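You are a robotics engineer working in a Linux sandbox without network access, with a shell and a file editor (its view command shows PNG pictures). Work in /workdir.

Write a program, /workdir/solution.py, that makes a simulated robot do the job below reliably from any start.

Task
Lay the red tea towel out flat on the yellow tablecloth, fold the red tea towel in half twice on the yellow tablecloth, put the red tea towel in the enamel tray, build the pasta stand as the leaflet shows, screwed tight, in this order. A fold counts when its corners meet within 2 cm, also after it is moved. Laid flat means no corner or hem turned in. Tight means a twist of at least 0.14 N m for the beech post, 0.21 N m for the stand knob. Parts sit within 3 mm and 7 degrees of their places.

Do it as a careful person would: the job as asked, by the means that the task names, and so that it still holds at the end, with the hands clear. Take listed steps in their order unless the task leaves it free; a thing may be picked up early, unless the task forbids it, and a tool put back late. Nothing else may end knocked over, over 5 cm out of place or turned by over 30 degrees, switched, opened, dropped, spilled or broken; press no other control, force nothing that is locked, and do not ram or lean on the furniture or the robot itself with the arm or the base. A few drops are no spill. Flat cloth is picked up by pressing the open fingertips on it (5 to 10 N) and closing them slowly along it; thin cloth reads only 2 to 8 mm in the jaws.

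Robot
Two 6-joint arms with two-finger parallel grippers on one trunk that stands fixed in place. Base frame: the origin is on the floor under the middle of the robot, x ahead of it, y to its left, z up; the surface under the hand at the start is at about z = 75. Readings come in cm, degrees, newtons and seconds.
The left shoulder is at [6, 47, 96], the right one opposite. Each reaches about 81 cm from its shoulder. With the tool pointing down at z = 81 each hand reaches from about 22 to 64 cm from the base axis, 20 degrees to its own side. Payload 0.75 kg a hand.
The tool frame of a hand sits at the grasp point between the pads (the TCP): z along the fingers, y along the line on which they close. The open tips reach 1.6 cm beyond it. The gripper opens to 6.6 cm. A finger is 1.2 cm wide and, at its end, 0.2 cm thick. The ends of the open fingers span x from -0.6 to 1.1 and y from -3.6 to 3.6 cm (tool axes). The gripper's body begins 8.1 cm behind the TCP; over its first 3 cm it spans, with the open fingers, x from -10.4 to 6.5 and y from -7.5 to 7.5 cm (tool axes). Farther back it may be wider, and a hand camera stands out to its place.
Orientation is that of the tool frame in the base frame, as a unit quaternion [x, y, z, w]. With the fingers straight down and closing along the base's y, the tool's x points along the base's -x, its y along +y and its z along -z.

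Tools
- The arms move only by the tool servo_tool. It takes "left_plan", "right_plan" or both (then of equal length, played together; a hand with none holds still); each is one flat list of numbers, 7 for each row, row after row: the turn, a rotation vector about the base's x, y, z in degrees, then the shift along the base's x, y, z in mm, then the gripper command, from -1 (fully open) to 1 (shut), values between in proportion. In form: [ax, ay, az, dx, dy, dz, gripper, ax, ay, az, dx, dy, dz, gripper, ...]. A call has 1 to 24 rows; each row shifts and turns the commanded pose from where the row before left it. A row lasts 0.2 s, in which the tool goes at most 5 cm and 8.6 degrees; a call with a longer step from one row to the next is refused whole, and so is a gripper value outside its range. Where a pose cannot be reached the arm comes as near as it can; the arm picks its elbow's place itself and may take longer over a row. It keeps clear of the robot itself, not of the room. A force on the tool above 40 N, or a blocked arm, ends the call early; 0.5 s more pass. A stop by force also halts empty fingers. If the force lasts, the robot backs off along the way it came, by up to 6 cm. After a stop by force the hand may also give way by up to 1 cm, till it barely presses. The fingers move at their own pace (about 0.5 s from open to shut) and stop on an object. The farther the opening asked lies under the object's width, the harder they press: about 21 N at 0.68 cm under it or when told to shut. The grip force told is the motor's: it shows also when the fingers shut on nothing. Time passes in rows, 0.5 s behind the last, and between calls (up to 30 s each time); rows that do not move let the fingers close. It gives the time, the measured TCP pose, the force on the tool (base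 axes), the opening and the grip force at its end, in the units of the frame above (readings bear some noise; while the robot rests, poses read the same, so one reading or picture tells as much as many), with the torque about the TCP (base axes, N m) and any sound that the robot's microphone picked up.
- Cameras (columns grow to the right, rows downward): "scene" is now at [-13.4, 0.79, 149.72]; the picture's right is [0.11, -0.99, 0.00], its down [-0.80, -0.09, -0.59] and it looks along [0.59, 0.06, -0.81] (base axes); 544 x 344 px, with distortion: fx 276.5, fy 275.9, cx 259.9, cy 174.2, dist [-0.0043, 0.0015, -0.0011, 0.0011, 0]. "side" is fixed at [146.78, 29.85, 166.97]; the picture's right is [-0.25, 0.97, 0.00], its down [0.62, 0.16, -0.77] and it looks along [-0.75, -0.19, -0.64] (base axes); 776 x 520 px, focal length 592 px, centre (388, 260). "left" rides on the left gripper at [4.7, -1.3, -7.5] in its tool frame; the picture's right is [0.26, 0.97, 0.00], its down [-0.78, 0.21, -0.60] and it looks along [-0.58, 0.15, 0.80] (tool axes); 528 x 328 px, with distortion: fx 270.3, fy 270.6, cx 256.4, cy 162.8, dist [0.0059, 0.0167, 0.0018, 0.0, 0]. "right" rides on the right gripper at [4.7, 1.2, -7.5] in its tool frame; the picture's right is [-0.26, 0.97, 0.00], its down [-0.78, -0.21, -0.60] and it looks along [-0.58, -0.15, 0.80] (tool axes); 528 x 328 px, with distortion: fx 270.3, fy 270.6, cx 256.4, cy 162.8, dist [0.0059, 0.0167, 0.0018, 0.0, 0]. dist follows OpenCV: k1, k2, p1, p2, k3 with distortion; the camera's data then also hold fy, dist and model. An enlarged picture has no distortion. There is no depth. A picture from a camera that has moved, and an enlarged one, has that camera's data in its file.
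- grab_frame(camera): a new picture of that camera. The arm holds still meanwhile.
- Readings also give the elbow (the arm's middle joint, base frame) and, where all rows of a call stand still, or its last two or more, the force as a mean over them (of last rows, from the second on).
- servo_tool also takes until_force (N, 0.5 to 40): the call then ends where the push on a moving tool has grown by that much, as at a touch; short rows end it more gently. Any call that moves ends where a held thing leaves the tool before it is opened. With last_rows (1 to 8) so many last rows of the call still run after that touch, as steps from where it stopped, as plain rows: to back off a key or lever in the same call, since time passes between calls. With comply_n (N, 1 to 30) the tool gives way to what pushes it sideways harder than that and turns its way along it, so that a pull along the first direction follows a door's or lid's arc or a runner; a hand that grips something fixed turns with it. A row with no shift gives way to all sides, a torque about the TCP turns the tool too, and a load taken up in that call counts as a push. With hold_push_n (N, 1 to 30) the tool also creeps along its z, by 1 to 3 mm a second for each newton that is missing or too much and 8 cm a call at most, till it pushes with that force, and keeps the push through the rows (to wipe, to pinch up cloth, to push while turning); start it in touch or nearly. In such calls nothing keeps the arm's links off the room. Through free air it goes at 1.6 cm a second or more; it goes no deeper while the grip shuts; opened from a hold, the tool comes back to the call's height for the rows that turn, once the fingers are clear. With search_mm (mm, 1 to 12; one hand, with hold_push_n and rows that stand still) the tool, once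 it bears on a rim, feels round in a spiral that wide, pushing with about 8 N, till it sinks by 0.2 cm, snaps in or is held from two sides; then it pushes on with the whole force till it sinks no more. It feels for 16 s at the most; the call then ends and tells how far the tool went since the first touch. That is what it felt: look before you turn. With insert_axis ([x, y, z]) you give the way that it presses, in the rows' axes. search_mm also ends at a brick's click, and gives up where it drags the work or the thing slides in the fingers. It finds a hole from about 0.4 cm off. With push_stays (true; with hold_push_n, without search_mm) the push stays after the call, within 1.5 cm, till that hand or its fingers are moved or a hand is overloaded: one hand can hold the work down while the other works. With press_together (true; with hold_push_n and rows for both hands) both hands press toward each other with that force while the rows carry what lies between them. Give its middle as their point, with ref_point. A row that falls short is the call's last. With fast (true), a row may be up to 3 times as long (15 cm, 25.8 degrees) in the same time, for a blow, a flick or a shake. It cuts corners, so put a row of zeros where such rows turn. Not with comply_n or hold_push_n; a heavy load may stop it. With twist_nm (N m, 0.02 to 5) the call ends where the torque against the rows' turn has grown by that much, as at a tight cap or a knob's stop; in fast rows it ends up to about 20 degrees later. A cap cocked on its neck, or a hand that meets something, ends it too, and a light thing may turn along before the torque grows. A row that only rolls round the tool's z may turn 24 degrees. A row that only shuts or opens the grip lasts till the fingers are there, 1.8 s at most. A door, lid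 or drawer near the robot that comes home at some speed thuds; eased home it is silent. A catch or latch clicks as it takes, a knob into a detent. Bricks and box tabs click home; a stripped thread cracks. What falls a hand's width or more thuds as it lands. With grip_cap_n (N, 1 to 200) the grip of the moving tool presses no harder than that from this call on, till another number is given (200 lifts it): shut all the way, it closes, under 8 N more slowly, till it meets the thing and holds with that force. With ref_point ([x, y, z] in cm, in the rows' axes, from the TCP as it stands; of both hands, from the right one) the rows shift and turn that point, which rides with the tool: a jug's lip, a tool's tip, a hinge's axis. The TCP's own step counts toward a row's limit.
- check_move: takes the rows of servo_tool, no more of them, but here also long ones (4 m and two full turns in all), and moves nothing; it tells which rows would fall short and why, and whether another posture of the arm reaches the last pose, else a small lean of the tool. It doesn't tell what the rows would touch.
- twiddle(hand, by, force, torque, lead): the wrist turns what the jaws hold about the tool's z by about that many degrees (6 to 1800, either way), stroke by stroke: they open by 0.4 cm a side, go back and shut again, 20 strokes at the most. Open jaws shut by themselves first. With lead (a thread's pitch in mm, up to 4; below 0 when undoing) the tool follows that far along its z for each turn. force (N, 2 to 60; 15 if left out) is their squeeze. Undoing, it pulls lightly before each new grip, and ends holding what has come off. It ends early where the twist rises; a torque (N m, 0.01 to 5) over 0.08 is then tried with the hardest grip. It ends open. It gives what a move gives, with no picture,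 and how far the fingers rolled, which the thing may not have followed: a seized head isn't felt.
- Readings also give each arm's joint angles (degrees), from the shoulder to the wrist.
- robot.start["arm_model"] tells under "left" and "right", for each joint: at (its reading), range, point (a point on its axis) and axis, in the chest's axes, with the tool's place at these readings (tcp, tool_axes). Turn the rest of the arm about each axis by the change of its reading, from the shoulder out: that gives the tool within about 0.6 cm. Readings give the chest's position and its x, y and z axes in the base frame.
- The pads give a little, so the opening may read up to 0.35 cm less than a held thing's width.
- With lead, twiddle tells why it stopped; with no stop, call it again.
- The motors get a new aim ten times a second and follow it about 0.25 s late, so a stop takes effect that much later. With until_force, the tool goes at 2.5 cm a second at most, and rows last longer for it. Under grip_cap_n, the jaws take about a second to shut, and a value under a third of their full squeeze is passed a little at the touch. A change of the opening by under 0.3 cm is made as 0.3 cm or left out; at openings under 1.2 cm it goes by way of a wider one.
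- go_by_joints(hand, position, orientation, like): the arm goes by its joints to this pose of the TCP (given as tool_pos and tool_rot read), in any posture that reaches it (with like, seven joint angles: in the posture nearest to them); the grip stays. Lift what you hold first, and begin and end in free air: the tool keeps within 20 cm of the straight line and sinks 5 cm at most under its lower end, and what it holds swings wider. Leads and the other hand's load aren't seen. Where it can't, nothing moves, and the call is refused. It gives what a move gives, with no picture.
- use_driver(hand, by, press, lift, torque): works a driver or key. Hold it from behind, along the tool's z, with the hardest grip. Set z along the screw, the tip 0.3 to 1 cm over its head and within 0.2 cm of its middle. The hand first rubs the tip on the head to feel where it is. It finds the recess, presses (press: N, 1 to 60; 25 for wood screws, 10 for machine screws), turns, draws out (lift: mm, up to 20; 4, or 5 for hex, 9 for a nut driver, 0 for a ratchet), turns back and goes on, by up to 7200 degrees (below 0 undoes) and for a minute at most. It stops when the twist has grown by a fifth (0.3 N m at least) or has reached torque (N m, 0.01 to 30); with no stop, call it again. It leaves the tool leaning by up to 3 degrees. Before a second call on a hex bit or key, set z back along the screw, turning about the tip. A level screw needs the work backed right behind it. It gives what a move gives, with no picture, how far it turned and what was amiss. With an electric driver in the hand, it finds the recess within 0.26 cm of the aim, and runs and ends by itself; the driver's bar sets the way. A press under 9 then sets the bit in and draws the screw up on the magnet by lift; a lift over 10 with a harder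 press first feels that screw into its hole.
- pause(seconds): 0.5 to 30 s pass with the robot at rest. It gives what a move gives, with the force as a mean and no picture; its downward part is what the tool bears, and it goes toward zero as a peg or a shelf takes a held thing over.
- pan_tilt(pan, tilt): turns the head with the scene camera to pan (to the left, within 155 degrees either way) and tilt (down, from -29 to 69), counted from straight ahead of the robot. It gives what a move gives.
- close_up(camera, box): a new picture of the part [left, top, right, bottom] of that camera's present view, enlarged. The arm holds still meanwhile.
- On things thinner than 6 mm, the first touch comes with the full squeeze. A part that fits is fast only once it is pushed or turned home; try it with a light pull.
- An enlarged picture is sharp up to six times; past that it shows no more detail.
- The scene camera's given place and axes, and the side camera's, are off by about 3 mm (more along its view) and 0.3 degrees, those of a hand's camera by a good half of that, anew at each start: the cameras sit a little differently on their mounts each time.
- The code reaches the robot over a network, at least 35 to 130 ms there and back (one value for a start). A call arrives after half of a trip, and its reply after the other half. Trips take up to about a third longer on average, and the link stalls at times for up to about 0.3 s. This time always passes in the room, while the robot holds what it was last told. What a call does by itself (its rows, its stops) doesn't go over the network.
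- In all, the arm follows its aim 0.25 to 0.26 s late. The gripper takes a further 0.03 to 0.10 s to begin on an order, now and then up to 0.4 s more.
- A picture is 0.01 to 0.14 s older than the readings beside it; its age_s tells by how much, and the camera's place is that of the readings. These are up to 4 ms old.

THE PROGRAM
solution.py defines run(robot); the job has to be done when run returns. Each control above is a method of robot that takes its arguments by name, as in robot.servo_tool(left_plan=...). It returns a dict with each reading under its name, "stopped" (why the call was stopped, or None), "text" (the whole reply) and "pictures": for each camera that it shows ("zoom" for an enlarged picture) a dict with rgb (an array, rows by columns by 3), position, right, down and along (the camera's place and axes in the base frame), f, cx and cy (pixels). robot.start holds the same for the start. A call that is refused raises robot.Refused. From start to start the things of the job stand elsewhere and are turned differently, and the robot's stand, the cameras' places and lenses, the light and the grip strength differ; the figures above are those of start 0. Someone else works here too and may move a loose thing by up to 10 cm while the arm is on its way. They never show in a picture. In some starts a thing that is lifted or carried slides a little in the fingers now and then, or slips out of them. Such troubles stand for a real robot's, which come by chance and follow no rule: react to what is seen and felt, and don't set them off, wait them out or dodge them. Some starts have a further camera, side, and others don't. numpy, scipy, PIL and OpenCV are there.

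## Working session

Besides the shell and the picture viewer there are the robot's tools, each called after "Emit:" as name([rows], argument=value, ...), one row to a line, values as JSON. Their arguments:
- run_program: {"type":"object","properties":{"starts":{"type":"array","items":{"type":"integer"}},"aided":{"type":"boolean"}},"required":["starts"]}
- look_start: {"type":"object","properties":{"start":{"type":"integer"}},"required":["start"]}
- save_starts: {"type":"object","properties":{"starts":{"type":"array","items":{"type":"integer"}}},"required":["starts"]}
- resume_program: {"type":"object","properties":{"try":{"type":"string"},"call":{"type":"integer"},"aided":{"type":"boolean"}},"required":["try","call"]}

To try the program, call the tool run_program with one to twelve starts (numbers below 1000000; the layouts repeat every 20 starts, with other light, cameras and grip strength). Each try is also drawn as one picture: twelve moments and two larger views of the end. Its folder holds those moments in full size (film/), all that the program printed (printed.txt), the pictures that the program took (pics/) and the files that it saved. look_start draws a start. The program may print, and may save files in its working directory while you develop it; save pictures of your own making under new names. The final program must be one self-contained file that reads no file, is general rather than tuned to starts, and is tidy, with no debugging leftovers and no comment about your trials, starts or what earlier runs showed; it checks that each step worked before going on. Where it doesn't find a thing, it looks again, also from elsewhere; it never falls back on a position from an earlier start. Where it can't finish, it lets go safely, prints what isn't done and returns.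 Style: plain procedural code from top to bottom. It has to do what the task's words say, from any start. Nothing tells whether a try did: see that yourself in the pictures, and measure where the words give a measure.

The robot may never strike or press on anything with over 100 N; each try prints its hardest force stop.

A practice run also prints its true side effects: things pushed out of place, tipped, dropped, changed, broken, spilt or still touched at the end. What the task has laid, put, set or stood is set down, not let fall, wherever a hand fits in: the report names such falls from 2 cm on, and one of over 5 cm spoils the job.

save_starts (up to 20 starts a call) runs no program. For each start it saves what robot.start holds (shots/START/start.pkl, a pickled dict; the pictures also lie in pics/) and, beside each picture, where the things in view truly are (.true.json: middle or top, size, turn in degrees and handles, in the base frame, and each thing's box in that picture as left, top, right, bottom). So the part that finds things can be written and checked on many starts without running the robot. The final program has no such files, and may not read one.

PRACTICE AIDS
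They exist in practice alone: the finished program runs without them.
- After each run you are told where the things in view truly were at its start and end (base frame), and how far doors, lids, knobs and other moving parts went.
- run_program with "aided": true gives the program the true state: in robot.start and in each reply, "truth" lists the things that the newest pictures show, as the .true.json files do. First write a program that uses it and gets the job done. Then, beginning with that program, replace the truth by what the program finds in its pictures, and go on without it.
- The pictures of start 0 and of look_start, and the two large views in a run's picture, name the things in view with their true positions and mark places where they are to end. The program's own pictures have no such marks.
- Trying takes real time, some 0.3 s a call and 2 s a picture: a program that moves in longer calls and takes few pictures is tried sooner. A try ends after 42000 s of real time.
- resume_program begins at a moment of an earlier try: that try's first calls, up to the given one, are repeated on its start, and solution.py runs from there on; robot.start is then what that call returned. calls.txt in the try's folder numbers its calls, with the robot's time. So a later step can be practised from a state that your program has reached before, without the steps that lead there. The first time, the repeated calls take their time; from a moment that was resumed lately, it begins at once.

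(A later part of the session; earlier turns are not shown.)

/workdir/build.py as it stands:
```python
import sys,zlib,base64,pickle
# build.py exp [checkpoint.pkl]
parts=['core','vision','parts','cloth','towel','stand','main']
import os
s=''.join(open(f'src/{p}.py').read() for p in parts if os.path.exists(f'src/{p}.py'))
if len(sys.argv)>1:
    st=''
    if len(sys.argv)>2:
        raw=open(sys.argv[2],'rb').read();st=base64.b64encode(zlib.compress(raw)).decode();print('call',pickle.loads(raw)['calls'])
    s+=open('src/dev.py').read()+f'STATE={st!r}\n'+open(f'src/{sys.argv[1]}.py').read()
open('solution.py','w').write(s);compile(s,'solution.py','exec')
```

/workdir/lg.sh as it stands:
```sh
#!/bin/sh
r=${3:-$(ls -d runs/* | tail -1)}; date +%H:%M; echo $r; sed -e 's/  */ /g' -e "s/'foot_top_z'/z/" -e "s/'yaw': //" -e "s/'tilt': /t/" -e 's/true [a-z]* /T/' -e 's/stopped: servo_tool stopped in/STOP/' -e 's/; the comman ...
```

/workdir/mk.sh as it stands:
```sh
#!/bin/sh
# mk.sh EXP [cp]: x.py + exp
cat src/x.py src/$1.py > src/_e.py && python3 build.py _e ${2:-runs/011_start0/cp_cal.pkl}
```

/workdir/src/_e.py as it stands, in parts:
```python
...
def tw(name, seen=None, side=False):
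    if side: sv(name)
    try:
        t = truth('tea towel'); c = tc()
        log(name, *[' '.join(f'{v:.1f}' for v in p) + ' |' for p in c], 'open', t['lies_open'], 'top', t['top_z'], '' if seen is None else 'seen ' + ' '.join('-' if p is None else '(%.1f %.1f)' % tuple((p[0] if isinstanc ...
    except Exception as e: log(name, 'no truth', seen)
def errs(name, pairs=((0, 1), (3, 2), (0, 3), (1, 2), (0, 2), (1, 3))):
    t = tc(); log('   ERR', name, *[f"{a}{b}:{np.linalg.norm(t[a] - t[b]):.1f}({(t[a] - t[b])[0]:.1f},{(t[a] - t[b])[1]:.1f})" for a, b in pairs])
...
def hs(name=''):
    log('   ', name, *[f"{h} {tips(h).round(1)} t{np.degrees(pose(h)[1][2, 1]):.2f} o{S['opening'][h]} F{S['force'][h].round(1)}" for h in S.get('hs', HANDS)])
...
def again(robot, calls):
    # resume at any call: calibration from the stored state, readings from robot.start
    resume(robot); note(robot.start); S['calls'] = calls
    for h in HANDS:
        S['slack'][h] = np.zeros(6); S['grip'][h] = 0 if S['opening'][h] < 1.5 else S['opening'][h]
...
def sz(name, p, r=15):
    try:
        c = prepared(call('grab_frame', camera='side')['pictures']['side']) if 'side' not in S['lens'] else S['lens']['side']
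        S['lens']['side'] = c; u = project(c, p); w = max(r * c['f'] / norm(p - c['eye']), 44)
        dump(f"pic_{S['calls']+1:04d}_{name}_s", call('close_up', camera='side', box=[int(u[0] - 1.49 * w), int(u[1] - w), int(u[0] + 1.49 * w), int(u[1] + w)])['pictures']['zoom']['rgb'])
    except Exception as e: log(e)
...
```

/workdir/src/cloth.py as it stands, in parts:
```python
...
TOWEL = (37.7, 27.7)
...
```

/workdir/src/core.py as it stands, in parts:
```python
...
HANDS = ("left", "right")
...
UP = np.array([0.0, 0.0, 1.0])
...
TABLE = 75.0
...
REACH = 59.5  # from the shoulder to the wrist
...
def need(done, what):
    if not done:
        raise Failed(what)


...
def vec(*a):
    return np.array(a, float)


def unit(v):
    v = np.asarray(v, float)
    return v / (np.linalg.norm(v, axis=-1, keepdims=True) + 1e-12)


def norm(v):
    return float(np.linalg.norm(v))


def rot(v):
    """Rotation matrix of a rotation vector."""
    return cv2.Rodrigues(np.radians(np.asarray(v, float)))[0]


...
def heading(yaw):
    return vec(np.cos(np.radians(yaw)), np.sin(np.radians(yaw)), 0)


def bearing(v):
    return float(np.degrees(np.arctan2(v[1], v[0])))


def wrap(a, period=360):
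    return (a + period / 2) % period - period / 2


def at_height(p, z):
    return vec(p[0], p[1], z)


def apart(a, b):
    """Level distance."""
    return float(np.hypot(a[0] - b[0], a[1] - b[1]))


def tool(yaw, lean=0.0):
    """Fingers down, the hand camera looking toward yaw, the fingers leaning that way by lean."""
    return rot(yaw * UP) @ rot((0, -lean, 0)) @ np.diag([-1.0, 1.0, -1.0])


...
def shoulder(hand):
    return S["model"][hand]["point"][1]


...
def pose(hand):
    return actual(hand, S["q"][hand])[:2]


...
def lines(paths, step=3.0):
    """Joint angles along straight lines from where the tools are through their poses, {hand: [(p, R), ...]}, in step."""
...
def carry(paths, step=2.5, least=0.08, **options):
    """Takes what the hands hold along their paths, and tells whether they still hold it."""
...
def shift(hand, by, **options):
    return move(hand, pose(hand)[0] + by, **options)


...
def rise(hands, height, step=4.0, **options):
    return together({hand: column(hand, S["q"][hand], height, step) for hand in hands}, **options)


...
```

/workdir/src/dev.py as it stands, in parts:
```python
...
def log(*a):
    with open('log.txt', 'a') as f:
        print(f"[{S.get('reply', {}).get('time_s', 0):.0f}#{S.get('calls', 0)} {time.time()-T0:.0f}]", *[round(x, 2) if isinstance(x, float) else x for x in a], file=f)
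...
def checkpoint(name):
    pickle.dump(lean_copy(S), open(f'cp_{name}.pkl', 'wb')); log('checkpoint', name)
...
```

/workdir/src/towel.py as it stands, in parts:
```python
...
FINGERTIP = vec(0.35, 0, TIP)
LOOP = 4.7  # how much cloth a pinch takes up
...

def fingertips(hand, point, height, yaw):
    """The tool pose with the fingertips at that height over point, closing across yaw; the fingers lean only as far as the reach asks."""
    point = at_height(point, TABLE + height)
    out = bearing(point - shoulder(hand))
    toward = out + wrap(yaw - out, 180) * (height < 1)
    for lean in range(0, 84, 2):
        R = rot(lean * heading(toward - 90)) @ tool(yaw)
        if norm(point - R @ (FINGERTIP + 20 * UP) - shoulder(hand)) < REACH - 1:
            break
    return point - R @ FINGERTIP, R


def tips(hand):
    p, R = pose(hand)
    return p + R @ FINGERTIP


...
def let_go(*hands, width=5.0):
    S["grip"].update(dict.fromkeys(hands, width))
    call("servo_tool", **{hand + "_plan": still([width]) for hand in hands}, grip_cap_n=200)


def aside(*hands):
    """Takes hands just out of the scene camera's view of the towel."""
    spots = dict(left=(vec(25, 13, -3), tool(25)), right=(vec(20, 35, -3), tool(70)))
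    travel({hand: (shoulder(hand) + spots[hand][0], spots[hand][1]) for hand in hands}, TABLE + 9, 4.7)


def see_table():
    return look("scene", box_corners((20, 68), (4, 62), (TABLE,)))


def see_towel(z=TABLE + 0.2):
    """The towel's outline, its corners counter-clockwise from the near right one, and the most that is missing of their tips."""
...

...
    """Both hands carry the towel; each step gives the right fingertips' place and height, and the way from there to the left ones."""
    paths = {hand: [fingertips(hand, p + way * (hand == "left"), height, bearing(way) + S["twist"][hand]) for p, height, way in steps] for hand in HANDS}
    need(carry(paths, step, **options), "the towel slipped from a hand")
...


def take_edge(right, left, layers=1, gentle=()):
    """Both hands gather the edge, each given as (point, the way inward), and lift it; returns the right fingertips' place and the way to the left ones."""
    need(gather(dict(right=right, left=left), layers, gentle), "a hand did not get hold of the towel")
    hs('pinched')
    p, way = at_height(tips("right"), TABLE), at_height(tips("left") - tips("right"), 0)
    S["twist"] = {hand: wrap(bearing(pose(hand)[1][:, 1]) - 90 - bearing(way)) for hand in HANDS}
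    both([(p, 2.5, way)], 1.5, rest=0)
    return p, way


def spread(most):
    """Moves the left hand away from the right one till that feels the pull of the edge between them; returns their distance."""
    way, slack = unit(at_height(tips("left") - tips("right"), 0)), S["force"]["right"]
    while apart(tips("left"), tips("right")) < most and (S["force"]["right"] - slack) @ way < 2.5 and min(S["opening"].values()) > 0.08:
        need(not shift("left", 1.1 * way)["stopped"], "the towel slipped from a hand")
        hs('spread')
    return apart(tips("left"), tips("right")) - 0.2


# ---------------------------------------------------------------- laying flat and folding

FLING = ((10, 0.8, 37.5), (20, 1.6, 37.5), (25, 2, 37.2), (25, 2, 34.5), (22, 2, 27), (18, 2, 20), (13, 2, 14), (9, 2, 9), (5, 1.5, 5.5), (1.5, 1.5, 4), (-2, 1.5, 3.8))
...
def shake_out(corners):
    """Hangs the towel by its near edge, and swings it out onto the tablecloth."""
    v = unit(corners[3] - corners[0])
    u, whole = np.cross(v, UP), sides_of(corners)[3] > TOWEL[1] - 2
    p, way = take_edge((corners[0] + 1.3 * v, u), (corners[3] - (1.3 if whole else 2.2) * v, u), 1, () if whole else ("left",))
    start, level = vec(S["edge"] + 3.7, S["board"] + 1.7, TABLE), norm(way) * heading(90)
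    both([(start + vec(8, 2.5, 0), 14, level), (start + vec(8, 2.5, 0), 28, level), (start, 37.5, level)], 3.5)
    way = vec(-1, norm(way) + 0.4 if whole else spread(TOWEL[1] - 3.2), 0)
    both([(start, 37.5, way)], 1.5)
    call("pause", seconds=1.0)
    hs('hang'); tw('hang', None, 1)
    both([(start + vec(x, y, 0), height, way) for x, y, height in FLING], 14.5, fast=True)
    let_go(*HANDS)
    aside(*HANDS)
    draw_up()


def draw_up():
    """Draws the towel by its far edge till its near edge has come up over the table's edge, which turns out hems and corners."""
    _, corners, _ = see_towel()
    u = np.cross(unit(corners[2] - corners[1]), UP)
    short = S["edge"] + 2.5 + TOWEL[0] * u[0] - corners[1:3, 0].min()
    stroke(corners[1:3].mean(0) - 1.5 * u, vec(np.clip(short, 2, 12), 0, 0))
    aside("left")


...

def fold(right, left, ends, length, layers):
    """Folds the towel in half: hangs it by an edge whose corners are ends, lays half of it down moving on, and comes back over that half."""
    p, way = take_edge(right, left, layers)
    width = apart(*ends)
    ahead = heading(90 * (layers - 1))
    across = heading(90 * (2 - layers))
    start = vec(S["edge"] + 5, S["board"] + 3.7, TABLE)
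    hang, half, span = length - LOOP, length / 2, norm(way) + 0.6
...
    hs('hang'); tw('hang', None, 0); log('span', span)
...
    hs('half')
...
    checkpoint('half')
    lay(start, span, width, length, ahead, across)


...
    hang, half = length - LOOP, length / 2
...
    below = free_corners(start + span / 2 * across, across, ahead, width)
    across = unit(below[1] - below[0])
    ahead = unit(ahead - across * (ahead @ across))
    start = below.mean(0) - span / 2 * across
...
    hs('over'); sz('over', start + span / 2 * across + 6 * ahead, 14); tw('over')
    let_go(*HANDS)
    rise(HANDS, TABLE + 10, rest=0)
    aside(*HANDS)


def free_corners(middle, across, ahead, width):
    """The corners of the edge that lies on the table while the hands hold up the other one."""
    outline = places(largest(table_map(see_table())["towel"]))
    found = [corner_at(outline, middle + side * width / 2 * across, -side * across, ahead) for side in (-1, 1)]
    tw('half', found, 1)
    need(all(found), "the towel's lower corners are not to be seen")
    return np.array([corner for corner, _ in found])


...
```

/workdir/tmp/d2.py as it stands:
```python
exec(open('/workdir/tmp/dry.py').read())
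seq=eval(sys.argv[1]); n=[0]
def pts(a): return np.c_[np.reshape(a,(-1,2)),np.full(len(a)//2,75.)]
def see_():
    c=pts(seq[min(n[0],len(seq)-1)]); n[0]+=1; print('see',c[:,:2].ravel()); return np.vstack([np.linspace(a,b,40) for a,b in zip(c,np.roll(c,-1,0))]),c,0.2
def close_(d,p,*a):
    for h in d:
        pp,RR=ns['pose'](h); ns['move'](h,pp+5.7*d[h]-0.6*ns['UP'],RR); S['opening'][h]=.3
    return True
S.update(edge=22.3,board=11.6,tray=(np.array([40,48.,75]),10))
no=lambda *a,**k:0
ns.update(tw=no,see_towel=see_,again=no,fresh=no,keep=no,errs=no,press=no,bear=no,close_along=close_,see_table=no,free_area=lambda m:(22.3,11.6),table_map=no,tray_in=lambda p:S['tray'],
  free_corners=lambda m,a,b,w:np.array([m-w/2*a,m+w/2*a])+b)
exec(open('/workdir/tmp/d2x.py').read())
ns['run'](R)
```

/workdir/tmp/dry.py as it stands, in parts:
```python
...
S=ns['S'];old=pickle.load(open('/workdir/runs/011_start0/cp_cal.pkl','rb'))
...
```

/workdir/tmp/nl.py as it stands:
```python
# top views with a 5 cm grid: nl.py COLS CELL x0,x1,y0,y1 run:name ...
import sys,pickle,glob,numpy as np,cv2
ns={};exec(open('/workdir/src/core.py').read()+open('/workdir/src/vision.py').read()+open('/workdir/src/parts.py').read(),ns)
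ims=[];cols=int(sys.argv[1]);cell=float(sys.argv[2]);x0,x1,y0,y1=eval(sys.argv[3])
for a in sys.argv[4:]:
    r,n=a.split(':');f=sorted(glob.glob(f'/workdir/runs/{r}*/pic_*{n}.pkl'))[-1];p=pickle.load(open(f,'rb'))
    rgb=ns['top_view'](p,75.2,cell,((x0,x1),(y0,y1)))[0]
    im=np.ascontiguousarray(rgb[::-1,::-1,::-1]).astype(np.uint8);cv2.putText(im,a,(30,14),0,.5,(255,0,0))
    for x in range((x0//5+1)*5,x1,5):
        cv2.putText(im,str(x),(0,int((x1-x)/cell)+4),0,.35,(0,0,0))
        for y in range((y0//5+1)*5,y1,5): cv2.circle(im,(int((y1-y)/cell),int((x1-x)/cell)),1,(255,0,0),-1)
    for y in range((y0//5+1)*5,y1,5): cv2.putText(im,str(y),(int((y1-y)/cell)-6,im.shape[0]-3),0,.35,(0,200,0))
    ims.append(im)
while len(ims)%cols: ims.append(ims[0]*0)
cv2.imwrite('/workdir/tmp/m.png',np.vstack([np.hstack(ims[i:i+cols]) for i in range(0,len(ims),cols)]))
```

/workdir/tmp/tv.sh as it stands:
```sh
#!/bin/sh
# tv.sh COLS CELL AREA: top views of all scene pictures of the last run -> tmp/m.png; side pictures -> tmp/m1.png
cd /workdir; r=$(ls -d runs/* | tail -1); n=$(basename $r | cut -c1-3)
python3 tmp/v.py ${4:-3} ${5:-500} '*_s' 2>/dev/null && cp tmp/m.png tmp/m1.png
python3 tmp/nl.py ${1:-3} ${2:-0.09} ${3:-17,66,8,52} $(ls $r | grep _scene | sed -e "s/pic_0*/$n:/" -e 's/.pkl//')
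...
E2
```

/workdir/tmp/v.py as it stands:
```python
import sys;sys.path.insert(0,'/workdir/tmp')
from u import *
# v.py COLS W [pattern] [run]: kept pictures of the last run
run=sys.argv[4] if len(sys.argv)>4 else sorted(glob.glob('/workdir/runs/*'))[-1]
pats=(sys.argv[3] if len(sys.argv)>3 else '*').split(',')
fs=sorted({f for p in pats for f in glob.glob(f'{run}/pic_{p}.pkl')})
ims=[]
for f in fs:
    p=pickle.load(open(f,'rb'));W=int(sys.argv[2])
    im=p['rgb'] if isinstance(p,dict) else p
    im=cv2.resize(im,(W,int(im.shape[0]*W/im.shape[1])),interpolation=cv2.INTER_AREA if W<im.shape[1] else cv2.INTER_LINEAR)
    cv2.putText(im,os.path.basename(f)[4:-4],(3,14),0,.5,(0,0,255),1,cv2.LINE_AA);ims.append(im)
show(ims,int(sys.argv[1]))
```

```bash
cd /workdir && ./lg.sh ' bear' 220 | tail -70; tmp/tv.sh 3 0.09 17,56,8,52 2 600; python3 - <<'EOF'
import cv2,numpy as np
a,b=cv2.imread('/workdir/tmp/m.png'),cv2.imread('/workdir/tmp/m1.png');W=max(a.shape[1],b.shape[1])
cv2.imwrite('/workdir/tmp/m.png',np.vstack([np.pad(i,((0,0),(0,W-i.shape[1]),(0,0))) for i in (a,b)]))
EOF
```

```text
14:11
runs/057_start0
79#48 seen 27.2 14.8 75.2 | 65.1 17.2 75.1 | 62.5 44.9 75.1 | 24.9 42.2 75.6 | open 1.0 top 75.6 seen (27.6 15.0) (64.8 17.2) (62.0 44.8) (25.4 42.4)
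92#54 pinched left [29.7 41.2 75.1] t0.34 o0.29 F[-7.5 0.2 15.5] right [31.6 17.3 75.6] t-0.08 o0.25 F[-8.5 -11.5 8.4]
98#57 spread left [26.4 41. 109.5] t-0.11 o0.29 F[4.3 -1.7 2.1] right [26.6 16.6 109.5] t-13.79 o0.25 F[1.6 3.9 -1.9]
99#58 spread left [26.3 41.9 109.5] t0.14 o0.29 F[3.9 -4.8 2.9] right [26.4 16.7 109.5] t-13.78 o0.25 F[1.1 5.1 -2.4]
100#59 spread left [26.2 42.6 109.5] t0.32 o0.29 F[3.7 -9.9 3.] right [26. 16.9 109.6] t-13.72 o0.25 F[0.5 8.6 -1.4]
100#59 hang left [26.2 42.6 109.5] t0.32 o0.29 F[3.7 -9.9 3.] right [26. 16.9 109.6] t-13.72 o0.25 F[0.5 8.6 -1.4]
100#59 hang 25.9 15.9 109.7 | 26.0 16.6 76.6 | 26.5 43.5 77.2 | 26.3 44.8 109.4 | open 0.06 top 111.5 
100#59 span 25.95
100#59 checkpoint hang
104#60 half left [47. 41. 88.1] t0.57 o0.29 F[1.3 -6.3 2.6] right [46.7 15.1 89.2] t-25.11 o0.25 F[-4.4 -1.9 0.4]
104#62 half 46.4 14.2 89.2 | 27.9 13.3 75.1 | 27.7 41.0 75.1 | 47.0 43.0 88.0 | open 0.59 top 90.8 seen (28.1 13.3) (28.0 41.1)
109#64 over left [33.2 40.4 80.5] t0.08 o0.29 F[2.1 -9.4 1.5] right [33.2 14.3 80.3] t-10.84 o0.25 F[-5.7 0.1 1.2]
109#65 over 33.1 13.4 80.8 | 27.9 13.3 75.1 | 27.7 41.0 75.1 | 33.1 42.4 80.5 | open 0.48 top 82.4 
116#69 seen 35.0 12.8 76.0 | 27.9 13.3 75.1 | 27.7 41.0 75.1 | 41.0 39.8 76.3 | open 0.47 top 77.6 seen (28.0 13.6) (45.4 13.6) (44.4 41.6) (27.8 40.8)
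116#69 ERR fold1 01:7.2(7.1,-0.5) 32:13.4(13.3,-1.3)
116#69 checkpoint fold1
```

View /workdir/tmp/m.png

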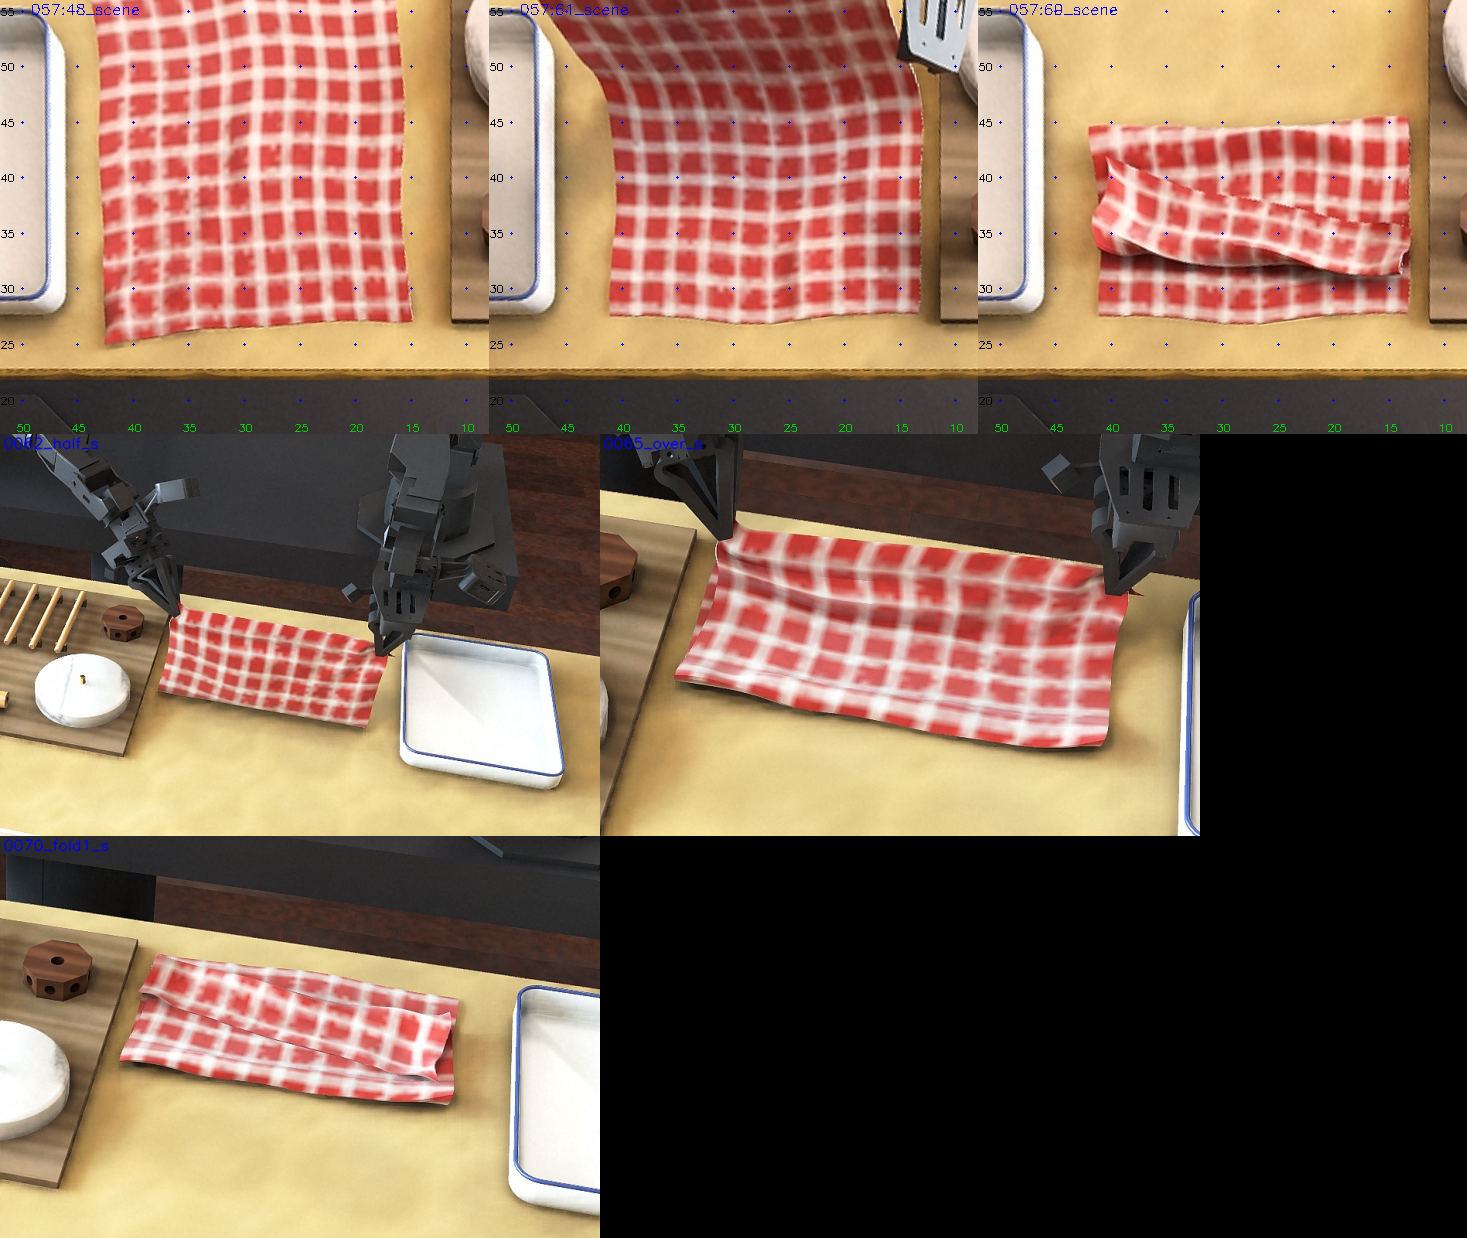

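```bash
cd /workdir && python3 - <<'EOF'
s=open('src/towel.py').read()
old=s[s.index('def fold(right'):s.index('def free_corners')]
new='''def fold(right, left, ends, length, layers):
    """Folds the towel in half: hangs it by an edge whose corners are ends, lays half of it down moving on, and comes back over that half."""
    p, way = take_edge(right, left, layers)
    width = apart(*ends)
    ahead = heading(90 * (layers - 1))
    across = heading(90 * (2 - layers))
    start = vec(S["edge"] + 5, S["board"] + 3.7, TABLE)
    hang, half, span = length - LOOP, length / 2, norm(way) + 0.6
    both([(p + 2 * ahead, 0.4 * hang, way), (start + 4 * ahead, 0.75 * hang, span * across), (start - 1.5 * ahead, hang + 1.5, span * across)], 3, exact=True)
    hs('hang'); tw('hang', None, 0); log('span', span)
    top = hang - half
    both([(start + on * ahead, height, span * across) for on, height in ((1, hang - 0.5), (5, hang - 3), (half + 1.5, top + 2), (half + 1.5, top - 1.4))], 2, exact=True)
    hs('half')
    S['args'] = start, span, width, length, ahead, across
    checkpoint('half')
    lay(start, span, width, length, ahead, across)


def lay(start, span, width, length, ahead, across, short=6.2, drop=4.0):
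    hang, half = length - LOOP, length / 2
    top = hang - half
    below = free_corners(start + span / 2 * across, across, ahead, width)
    across = unit(below[1] - below[0])
    ahead = unit(ahead - across * (ahead @ across))
    start = below.mean(0) - span / 2 * across
    both([(start + (half - back * top) * ahead, height * top, span * across) for back, height in ((0.2, 0.78), (0.5, 0.56), (0.72, 0.38))]
         + [(start + short * ahead, drop, span * across)], 1.5, exact=True)
    hs('over'); sz('over', start + span / 2 * across + 6 * ahead, 14); tw('over')
    let_go(*HANDS)
    rise(HANDS, TABLE + 10, rest=0)
    aside(*HANDS)


'''
s=s.replace(old,new)
old=s[s.index('def both('):s.index('def take_edge')]
new='''def both(steps, step=2.5, exact=False, **options):
    """Both hands carry the towel; each step gives the right fingertips' place and height, and the way from there to the left ones."""
    paths = {hand: [fingertips(hand, p + way * (hand == "left"), height, bearing(way) + S["twist"][hand]) for p, height, way in steps] for hand in HANDS}
    need(carry(paths, step, **options), "the towel slipped from a hand")
    for _ in range(2 * exact):
        hs('  exact?')
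        paths = {hand: path[-1:] for hand, path in paths.items() if norm(pose(hand)[0] - path[-1][0]) > 0.3}
        need(not paths or carry(paths, 1.0), "the towel slipped from a hand")


'''
s=s.replace(old,new)
open('src/towel.py','w').write(s)
EOF
cat >> tmp/tv.sh <<'EOF'
python3 - <<'E2'
import cv2,numpy as np,glob
if glob.glob(sorted(glob.glob('/workdir/runs/*'))[-1]+'/*_s.pkl'):
    a,b=cv2.imread('/workdir/tmp/m.png'),cv2.imread('/workdir/tmp/m1.png');W=max(a.shape[1],b.shape[1])
    cv2.imwrite('/workdir/tmp/m.png',np.vstack([np.pad(i,((0,0),(0,W-i.shape[1]),(0,0))) for i in (a,b)]))
E2
EOF
./mk.sh e24 runs/055_start0/cp_flat.pkl;  python3 tmp/d2.py "[(27.6,15,64.8,17.2,62,44.8,25.4,42.4)]" 2>&1 | tail -3 | cut -c1-200
```

```text
call 47
  File "s", line 290, in straight
  File "s", line 272, in lines
Failed: the right arm does not reach [33.0, 16.0, 77.0]
```

```bash
cd /workdir && python3 - <<'EOF'
s=open('src/towel.py').read()
s=s.replace('''def fingertips(hand, point, height, yaw):
    """The tool pose with the fingertips at that height over point, closing across yaw; the fingers lean only as far as the reach asks."""''','''def fingertips(hand, point, height, yaw):
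    """The tool pose with the fingertips at that height over point, closing across yaw; the fingers lean only as far as the reach asks."""''')
s=s.replace("if norm(point - R @ (FINGERTIP + 20 * UP) - shoulder(hand)) < REACH - 1:","if norm(point - R @ (FINGERTIP + 20 * UP) - shoulder(hand)) < REACH - 1 - (height < 1):")
open('src/towel.py','w').write(s)
EOF
./mk.sh e24 runs/055_start0/cp_flat.pkl;  python3 tmp/d2.py "[(27.6,15,64.8,17.2,62,44.8,25.4,42.4)]" 2>&1 | tail -12 | cut -c1-200
```

```text
call 47
see [27.6 15.  64.8 17.2 62.  44.8 25.4 42.4]
travel right 13 maxstep 9.0 lo [ 54.  29.  52.   0.  44. -45.] hi [64. 57. 55. 25. 96. 54.] [29.8 16.1 79.7]
travel left 13 maxstep 9.0 lo [14. -6. 89.  0. 33. 29.] hi [ 29.   1. 148.   3.  91. 106.] [27.7 41.3 79.7]
both left 14 maxstep 7.0 lo [ 11. -29. 107.   3.  29. 100.] hi [ 15.   7. 143.   3. 101. 103.] [ 25.8  41.2 109.5]
both right 14 maxstep 3.0 lo [ 65.  33.  43.   1.  44. -30.] hi [ 72.  62.  48.   1.  61. -19.] [ 25.8  15.3 109.5]
both left 19 maxstep 3.0 lo [  7. -29.  96.   3.  62.  95.] hi [ 15.  18. 109.   3. 101. 103.] [47.7 41.2 87.8]
both right 19 maxstep 3.0 lo [ 56.  33.  43.   0.  28. -35.] hi [ 72.  58.  50.   1.  61. -19.] [47.6 15.3 87.7]
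both left 13 maxstep 3.0 lo [ 7.  9. 99.  3. 36. 95.] hi [ 11.  18. 134.   3.  62.  98.] [34.5 41.2 79. ]
both right 13 maxstep 2.0 lo [ 56.  57.  43.   1.  28. -35.] hi [ 65.  60.  46.   1.  46. -26.] [34.5 15.3 79. ]
travel left 13 maxstep 9.0 lo [-28.  -9. 126.   2.  45.  -6.] hi [ 11.   2. 132.   3.  62.  98.] [30.7 59.9 91.4]
travel right 13 maxstep 7.0 lo [ 60.  13.  44.   1.  50. -26.] hi [ 65.  56.  99.   1.  69. -11.] [ 25.9 -12.3  91.4]
see [27.6 15.  64.8 17.2 62.  44.8 25.4 42.4]
```

Emit:
resume_program(try="055_start0", call=47, aided=true)

```text
start 0: the program ran to its end; ended at 120 s after 24 calls; force stops 0; side effects: towel tray was pushed out of place; picture: runs/058_start0/film.png
truly, at the start (base frame, cm): red tea towel middle [46.5, 27.4, 76.0], its own corners [[29.7, 34.5, 75.1], [28.4, 21.3, 75.1], [63.8, 21.8, 75.1], [61.5, 36.3, 75.1]], 51% lying open; yellow tablecloth top [58.6, 16.1, 75.0], turned -90.0 degrees; towel tray top [39.6, 48.6, 75.4], turned -75.0 degrees; marble foot middle [50.1, 3.1, 77.6], turned -90.0 degrees; walnut hub middle [34.6, 5.1, 77.0], turned -90.0 degrees; brass washer middle [49.1, -12.9, 76.9], turned -90.0 degrees; drying rod middle [36.1, -2.4, 77.1], turned -90.0 degrees; drying rod middle [36.1, -6.2, 77.1], turned -90.0 degrees; drying rod middle [36.1, -10.0, 77.1], turned -90.0 degrees; drying rod middle [36.1, -13.8, 77.1], turned -90.0 degrees; drying rod middle [36.1, -17.6, 77.1], turned -90.0 degrees; drying rod middle [36.1, -21.4, 77.1], turned -90.0 degrees; drying rod middle [36.1, -25.2, 77.1], turned -90.0 degrees; drying rod middle [36.1, -29.0, 77.1], turned -90.0 degrees; beech post middle [55.6, -17.8, 77.7], turned 0.0 degrees; stand knob middle [49.1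, -20.9, 77.4], turned -90.0 degrees
truly, at the end (base frame, cm): red tea towel middle [34.3, 28.7, 75.6], its own corners [[26.1, 42.0, 75.5], [29.7, 16.5, 75.6], [27.7, 15.1, 75.1], [25.2, 42.3, 75.1]], 47% lying open; yellow tablecloth top [58.6, 16.1, 75.0], turned -90.0 degrees; towel tray top [39.7, 55.2, 75.4], turned -90.0 degrees; marble foot middle [50.1, 3.1, 77.6], turned -90.0 degrees; walnut hub middle [34.6, 5.1, 77.0], turned -90.0 degrees; brass washer middle [49.1, -12.9, 76.9], turned -90.0 degrees; drying rod middle [36.1, -2.4, 77.1], turned -90.0 degrees; drying rod middle [36.1, -6.2, 77.1], turned -90.0 degrees; drying rod middle [36.1, -10.0, 77.1], turned -90.0 degrees; drying rod middle [36.1, -13.8, 77.1], turned -90.0 degrees; drying rod middle [36.1, -17.6, 77.1], turned -90.0 degrees; drying rod middle [36.1, -21.4, 77.1], turned -90.0 degrees; drying rod middle [36.1, -25.2, 77.1], turned -90.0 degrees; drying rod middle [36.1, -29.0, 77.1], turned -90.0 degrees; beech post middle [55.6, -17.8, 77.7], turned 0.0 degrees; stand knob middle [49.1, -20.9, 77.4], turned -90.0 degrees
```

```bash
cd /workdir && ./lg.sh ' bear' 220 | tail -70; tmp/tv.sh 3 0.09 17,56,8,52 3 490
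```

```text
14:24
runs/058_start0
79#48 seen 27.2 14.8 75.2 | 65.1 17.2 75.1 | 62.5 44.9 75.1 | 24.9 42.2 75.6 | open 1.0 top 75.6 seen (27.6 15.0) (64.8 17.2) (62.0 44.8) (25.4 42.4)
92#54 pinched left [29.8 41.2 75.1] t0.62 o1.12 F[-7. -1.1 8.] right [32.2 17.6 75.6] t0.33 o0.22 F[-8.7 -10.9 9.2]
97#56 exact? left [26.9 39.5 109.6] t-0.82 o1.12 F[0.8 0.5 -3.3] right [26.6 16.7 109.4] t-12.72 o0.18 F[0. -0.8 -3.5]
99#57 exact? left [25.9 39.6 109.7] t0.00 o1.12 F[4.5 -2.6 2.8] right [26. 15.3 109.8] t-12.35 o0.18 F[4.6 12.5 3.7]
99#57 hang left [25.9 39.6 109.7] t0.00 o1.12 F[4.5 -2.6 2.8] right [26. 15.3 109.8] t-12.35 o0.18 F[4.6 12.5 3.7]
99#57 hang 26.1 14.6 109.5 | 29.5 16.6 75.1 | 25.6 43.6 77.6 | 25.7 41.1 109.6 | open 0.12 top 111.8 
99#57 span 24.31
103#58 exact? left [47.6 39.9 87.] t1.21 o1.12 F[1.5 -0.7 2.7] right [47.6 14.7 88.1] t-25.08 o0.18 F[2.6 2.4 1.5]
105#59 exact? left [48. 39.7 87.7] t0.03 o1.12 F[1.3 0.3 -3.4] right [47.6 15.4 87.3] t-25.36 o0.18 F[-7.6 -10.7 0.3]
106#60 half left [48. 39.6 87.7] t0.00 o1.12 F[0.1 0.2 -3.2] right [48. 15.5 88.4] t-25.76 o0.18 F[-3.9 -6. -1.5]
106#60 checkpoint half
106#62 half 48.0 14.8 88.1 | 28.0 15.3 75.1 | 25.7 42.5 75.1 | 47.7 41.0 87.5 | open 0.64 top 89.7 seen (26.4 15.4) (25.1 43.1)
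110#63 exact? left [31.4 41.8 79.6] t-0.85 o1.12 F[5. -0.3 -2.5] right [32.5 16.9 78.6] t-12.46 o0.18 F[-4.5 -11.9 1.4]
111#64 exact? left [31.1 41.7 78.8] t0.33 o1.12 F[-4.5 2.2 1.9] right [32.5 17.4 79.] t-12.69 o0.18 F[-5.3 -14. 1.6]
112#65 over left [31.6 41.7 79.1] t-0.34 o1.12 F[-1.4 -0.5 -3.9] right [32.5 17.4 79.] t-12.69 o0.18 F[-4.6 -13. 1.2]
112#66 over 32.5 16.6 79.0 | 28.1 15.3 75.1 | 25.6 42.5 75.1 | 31.2 43.0 79.0 | open 0.47 top 81.2 
119#70 seen 30.1 16.8 75.6 | 28.1 15.3 75.1 | 25.6 42.5 75.1 | 26.5 42.2 75.5 | open 0.47 top 78.4 seen (26.4 15.6) (42.6 14.4) (44.4 42.2) (25.6 42.2)
119#70 ERR fold1 01:2.5(2.0,1.4) 32:1.0(0.9,-0.3)
119#70 checkpoint fold1
```

View /workdir/tmp/m.png

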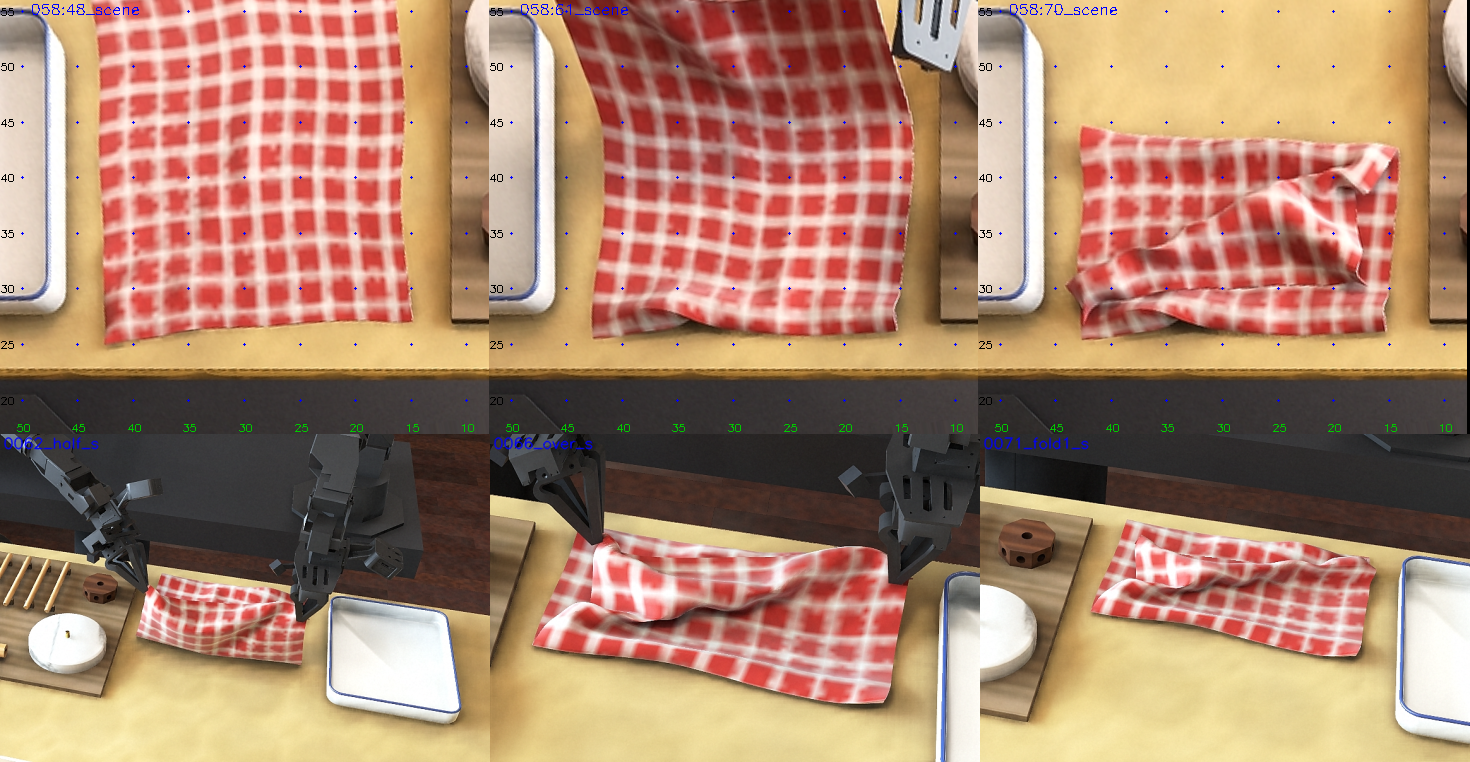

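```bash
cd /workdir
python3 - <<'EOF'
s=open('src/towel.py').read()
old=s[s.index('def fold(right'):]
new='''def fold(corners, length, layers, over):
    """Folds the towel in half: hangs it by its near edge with its far edge over the table's, lays half of it down moving on, and comes back over that half."""
    v = unit(corners[3] - corners[0])
    u = np.cross(v, UP)
    p, way = take_edge((corners[0] + 1.3 * v, u), (corners[3] - 1.3 * v, u), layers)
    start, hang, top = vec(S["edge"] - 0.4, S["board"] + 2.7, TABLE), length - LOOP, length / 2 - LOOP
    crease, free = length / 2 - over, hang - over

    def go(steps, step):
        both([(start + vec(x, 0, 0), height, way) for x, height in steps], step, exact=True)

    way = norm(way) * heading(90)
    go(((9, 0.4 * hang), (9, 0.75 * hang), (3, hang + 3)), 3)
    way = spread(apart(corners[0], corners[3])) * heading(90)
    hs('hang'); tw('hang', None, 0); log('span', way)
    S['args'] = start, way, hang, top, crease, free
    checkpoint('hang')
    lay(start, way, hang, top, crease, free)


def lay(start, way, hang, top, crease, free):
    def go(steps, step, exact=True):
        both([(start + vec(x, 0, 0), height, way) for x, height in steps], step, exact=exact)
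    go(((-2.2, hang + 2),), 1.5, False)
    go(((-2.2, free),), 1.5)
    hs('dip'); tw('dip', None, 1)
    go(((0.35 * crease, free - 1), (0.7 * crease, free - 0.28 * crease), (crease + 2, top + 3.5), (crease + 1, top - 1.2)), 2)
    hs('half'); see_table(); tw('half', None, 1)
    go([(crease - back * top, height * top) for back, height in ((0.2, 0.78), (0.5, 0.56), (0.72, 0.38))] + [(crease - top + 1.1, 3.5)], 1.5)
    hs('over'); sz('over', start + way / 2 + vec(6, 0, 0), 14); tw('over')
    let_go(*HANDS)
    rise(HANDS, TABLE + 10, rest=0)
    aside(*HANDS)
'''
s=s.replace(old,new)
old=s[s.index('def spread'):s.index('# ---------------------------------------------------------------- laying flat')]
new='''def spread(most):
    """Moves the left hand away from the right one till that feels the pull of the edge between them; returns the span at which it is just taut."""
    way, slack, pull = unit(at_height(tips("left") - tips("right"), 0)), S["force"]["right"], 0
    while apart(tips("left"), tips("right")) < most and pull < 2:
        need(not shift("left", 1.0 * way)["stopped"] and min(S["opening"].values()) > 0.08, "the towel slipped from a hand")
        pull = max((S["force"]["right"] - slack) @ way, 0)
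        hs('spread')
    return apart(tips("left"), tips("right")) - pull / 4 + 0.3


'''
s=s.replace(old,new)
s=s.replace('''def draw_up():
    """Draws the towel by its far edge till its near edge has come up over the table's edge, which turns out hems and corners."""''','''def draw_up(length):
    """Draws the towel by its far edge till its near edge has come up over the table's edge, which turns out hems and corners."""''').replace('S["edge"] + 2.5 + TOWEL[0] * u[0]','S["edge"] + 2.5 + length * u[0]').replace('    draw_up()','    draw_up(TOWEL[0])')
old=s[s.index('    out = bearing(point - shoulder(hand))\n    toward'):s.index('    return point - R @ FINGERTIP, R')]
new='''    out = bearing(point - shoulder(hand))
    toward = out + wrap(yaw - out, 180) * (height < 1)
    for lean in range(-int(3 * max(21 - apart(point, shoulder(hand)), 0)), 84, 2):
        R = rot(lean * heading(toward - 90)) @ tool(yaw)
        if norm(point - R @ (FINGERTIP + 20 * UP) - shoulder(hand)) < REACH - 1 - (height < 1):
            break
'''
new=new.replace("for lean in range(-int(3 * max(21 - apart(point, shoulder(hand)), 0)), 84, 2):","for lean in range(-int(3 * max(21 - apart(point, shoulder(hand)), 0)) * (1 < height < 15), 84, 2):")
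s=s.replace(old,new)
open('src/towel.py','w').write(s)
EOF
cat > src/e24.py <<'EOF'

def run(robot):
    again(robot, 47)
    fold(see_towel()[1], TOWEL[0], 1, 6.5); sz('let', vec(30, 28, 75), 18)
    draw_up(TOWEL[0] / 2)
    see_towel(); errs('fold1', ((0, 1), (3, 2))); checkpoint('fold1'); sz('fold1', vec(36, 28, 75), 18)
EOF
./mk.sh e24 runs/055_start0/cp_flat.pkl; cat > tmp/d2x.py <<'EOF'
ns['spread']=lambda m:m-2.6
EOF
python3 tmp/d2.py "[(27.6,15,64.8,17.2,62,44.8,25.4,42.4),(22,13,35,13,35,41,22,41)]" 2>&1 | tail -22 | cut -c1-200
```

```text
call 47
see [27.6 15.  64.8 17.2 62.  44.8 25.4 42.4]
travel right 13 maxstep 9.0 lo [ 54.  29.  52.   0.  44. -45.] hi [64. 57. 55. 25. 96. 54.] [29.8 16.1 79.7]
travel left 13 maxstep 9.0 lo [14. -6. 89.  0. 33. 29.] hi [ 29.   1. 148.   3.  91. 106.] [27.7 41.3 79.7]
both left 14 maxstep 7.0 lo [ 12. -29. 104.   3.  29. 103.] hi [ 20.   7. 143.   3. 104. 108.] [ 24.9  39.6 111. ]
both right 14 maxstep 5.0 lo [ 67.  30.  45.   1.  44. -28.] hi [ 73.  62.  48.   1.  62. -18.] [ 24.9  14.3 111. ]
both left 5 maxstep 2.0 lo [ 20. -38. 104.   3. 104. 108.] hi [ 28. -29. 112.   3. 105. 116.] [ 19.7  39.2 110. ]
both right 5 maxstep 1.0 lo [ 73.  30.  45.   1.  62. -18.] hi [ 77.  30.  46.   1.  65. -14.] [ 19.7  14.3 110. ]
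both left 7 maxstep 3.0 lo [ 28. -40. 112.   3.  90. 116.] hi [ 28. -38. 129.   3. 105. 116.] [ 19.7  39.2 101.5]
both right 7 maxstep 2.0 lo [ 77.  30.  43.   1.  65. -14.] hi [ 77.  38.  46.   1.  72. -14.] [ 19.7  14.3 101.5]
both left 15 maxstep 4.0 lo [ 13. -40. 119.   3.  55. 101.] hi [ 28.  -2. 129.   3.  90. 116.] [35.3 39.2 88. ]
both right 15 maxstep 2.0 lo [ 63.  38.  43.   1.  55. -27.] hi [ 77.  52.  47.   1.  72. -14.] [35.2 14.3 87.9]
both left 14 maxstep 3.0 lo [ 14.  -8. 126.   3.  37. 102.] hi [ 27.  -0. 151.   3.  55. 114.] [21.2 39.2 78.5]
both right 14 maxstep 2.0 lo [ 64.  52.  44.   1.  55. -27.] hi [ 76.  59.  48.   1.  64. -15.] [21.2 14.3 78.5]
travel left 14 maxstep 9.0 lo [-28. -11. 126.   2.  53.  -6.] hi [ 27.  -9. 148.   3.  62. 114.] [30.7 59.9 91.4]
travel right 14 maxstep 7.0 lo [ 60.  13.  41.   1.  69. -15.] hi [ 76.  56.  99.   1.  70. -11.] [ 25.9 -12.3  91.4]
see [22. 13. 35. 13. 35. 41. 22. 41.]
travel left 12 maxstep 6.0 lo [-28.  -9. 121.   2.  42.  -6.] hi [ 36.  15. 126.   3.  62.  -3.] [33.5 27.  79.7]
stroke left 11 maxstep 2.0 lo [ 29.  21. 106.   3.  35. -10.] hi [ 36.  30. 123.   3.  43.  -3.] [42.2 27.  75.7]
travel left 12 maxstep 6.0 lo [-28.  -9. 104.   2.  47. -10.] hi [ 29.  27. 126.   3.  62.  -6.] [30.7 59.9 91.4]
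see [22. 13. 35. 13. 35. 41. 22. 41.]
```

Emit:
resume_program(try="055_start0", call=47, aided=true)

```text
start 0: the program ran to its end; ended at 139 s after 38 calls; force stops 0; side effects: towel tray was pushed out of place; picture: runs/059_start0/film.png
truly, at the start (base frame, cm): red tea towel middle [46.5, 27.4, 76.0], its own corners [[29.7, 34.5, 75.1], [28.4, 21.3, 75.1], [63.8, 21.8, 75.1], [61.5, 36.3, 75.1]], 51% lying open; yellow tablecloth top [58.6, 16.1, 75.0], turned -90.0 degrees; towel tray top [39.6, 48.6, 75.4], turned -75.0 degrees; marble foot middle [50.1, 3.1, 77.6], turned -90.0 degrees; walnut hub middle [34.6, 5.1, 77.0], turned -90.0 degrees; brass washer middle [49.1, -12.9, 76.9], turned -90.0 degrees; drying rod middle [36.1, -2.4, 77.1], turned -90.0 degrees; drying rod middle [36.1, -6.2, 77.1], turned -90.0 degrees; drying rod middle [36.1, -10.0, 77.1], turned -90.0 degrees; drying rod middle [36.1, -13.8, 77.1], turned -90.0 degrees; drying rod middle [36.1, -17.6, 77.1], turned -90.0 degrees; drying rod middle [36.1, -21.4, 77.1], turned -90.0 degrees; drying rod middle [36.1, -25.2, 77.1], turned -90.0 degrees; drying rod middle [36.1, -29.0, 77.1], turned -90.0 degrees; beech post middle [55.6, -17.8, 77.7], turned 0.0 degrees; stand knob middle [49.1, -20.9, 77.4], turned -90.0 degrees
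truly, at the end (base frame, cm): red tea towel middle [32.7, 24.2, 75.3], its own corners [[26.7, 39.2, 75.9], [24.6, 12.2, 75.3], [20.8, 12.2, 74.9], [21.9, 36.9, 75.1]], 56% lying open; yellow tablecloth top [58.6, 16.1, 75.0], turned -90.0 degrees; towel tray top [39.7, 55.2, 75.4], turned -90.0 degrees; marble foot middle [50.1, 3.1, 77.6], turned -90.0 degrees; walnut hub middle [34.6, 5.1, 77.0], turned -90.0 degrees; brass washer middle [49.1, -12.9, 76.9], turned -90.0 degrees; drying rod middle [36.1, -2.4, 77.1], turned -90.0 degrees; drying rod middle [36.1, -6.2, 77.1], turned -90.0 degrees; drying rod middle [36.1, -10.0, 77.1], turned -90.0 degrees; drying rod middle [36.1, -13.8, 77.1], turned -90.0 degrees; drying rod middle [36.1, -17.6, 77.1], turned -90.0 degrees; drying rod middle [36.1, -21.4, 77.1], turned -90.0 degrees; drying rod middle [36.1, -25.2, 77.1], turned -90.0 degrees; drying rod middle [36.1, -29.0, 77.1], turned -90.0 degrees; beech post middle [55.6, -17.8, 77.7], turned 0.0 degrees; stand knob middle [49.1, -20.9, 77.4], turned -90.0 degrees
```

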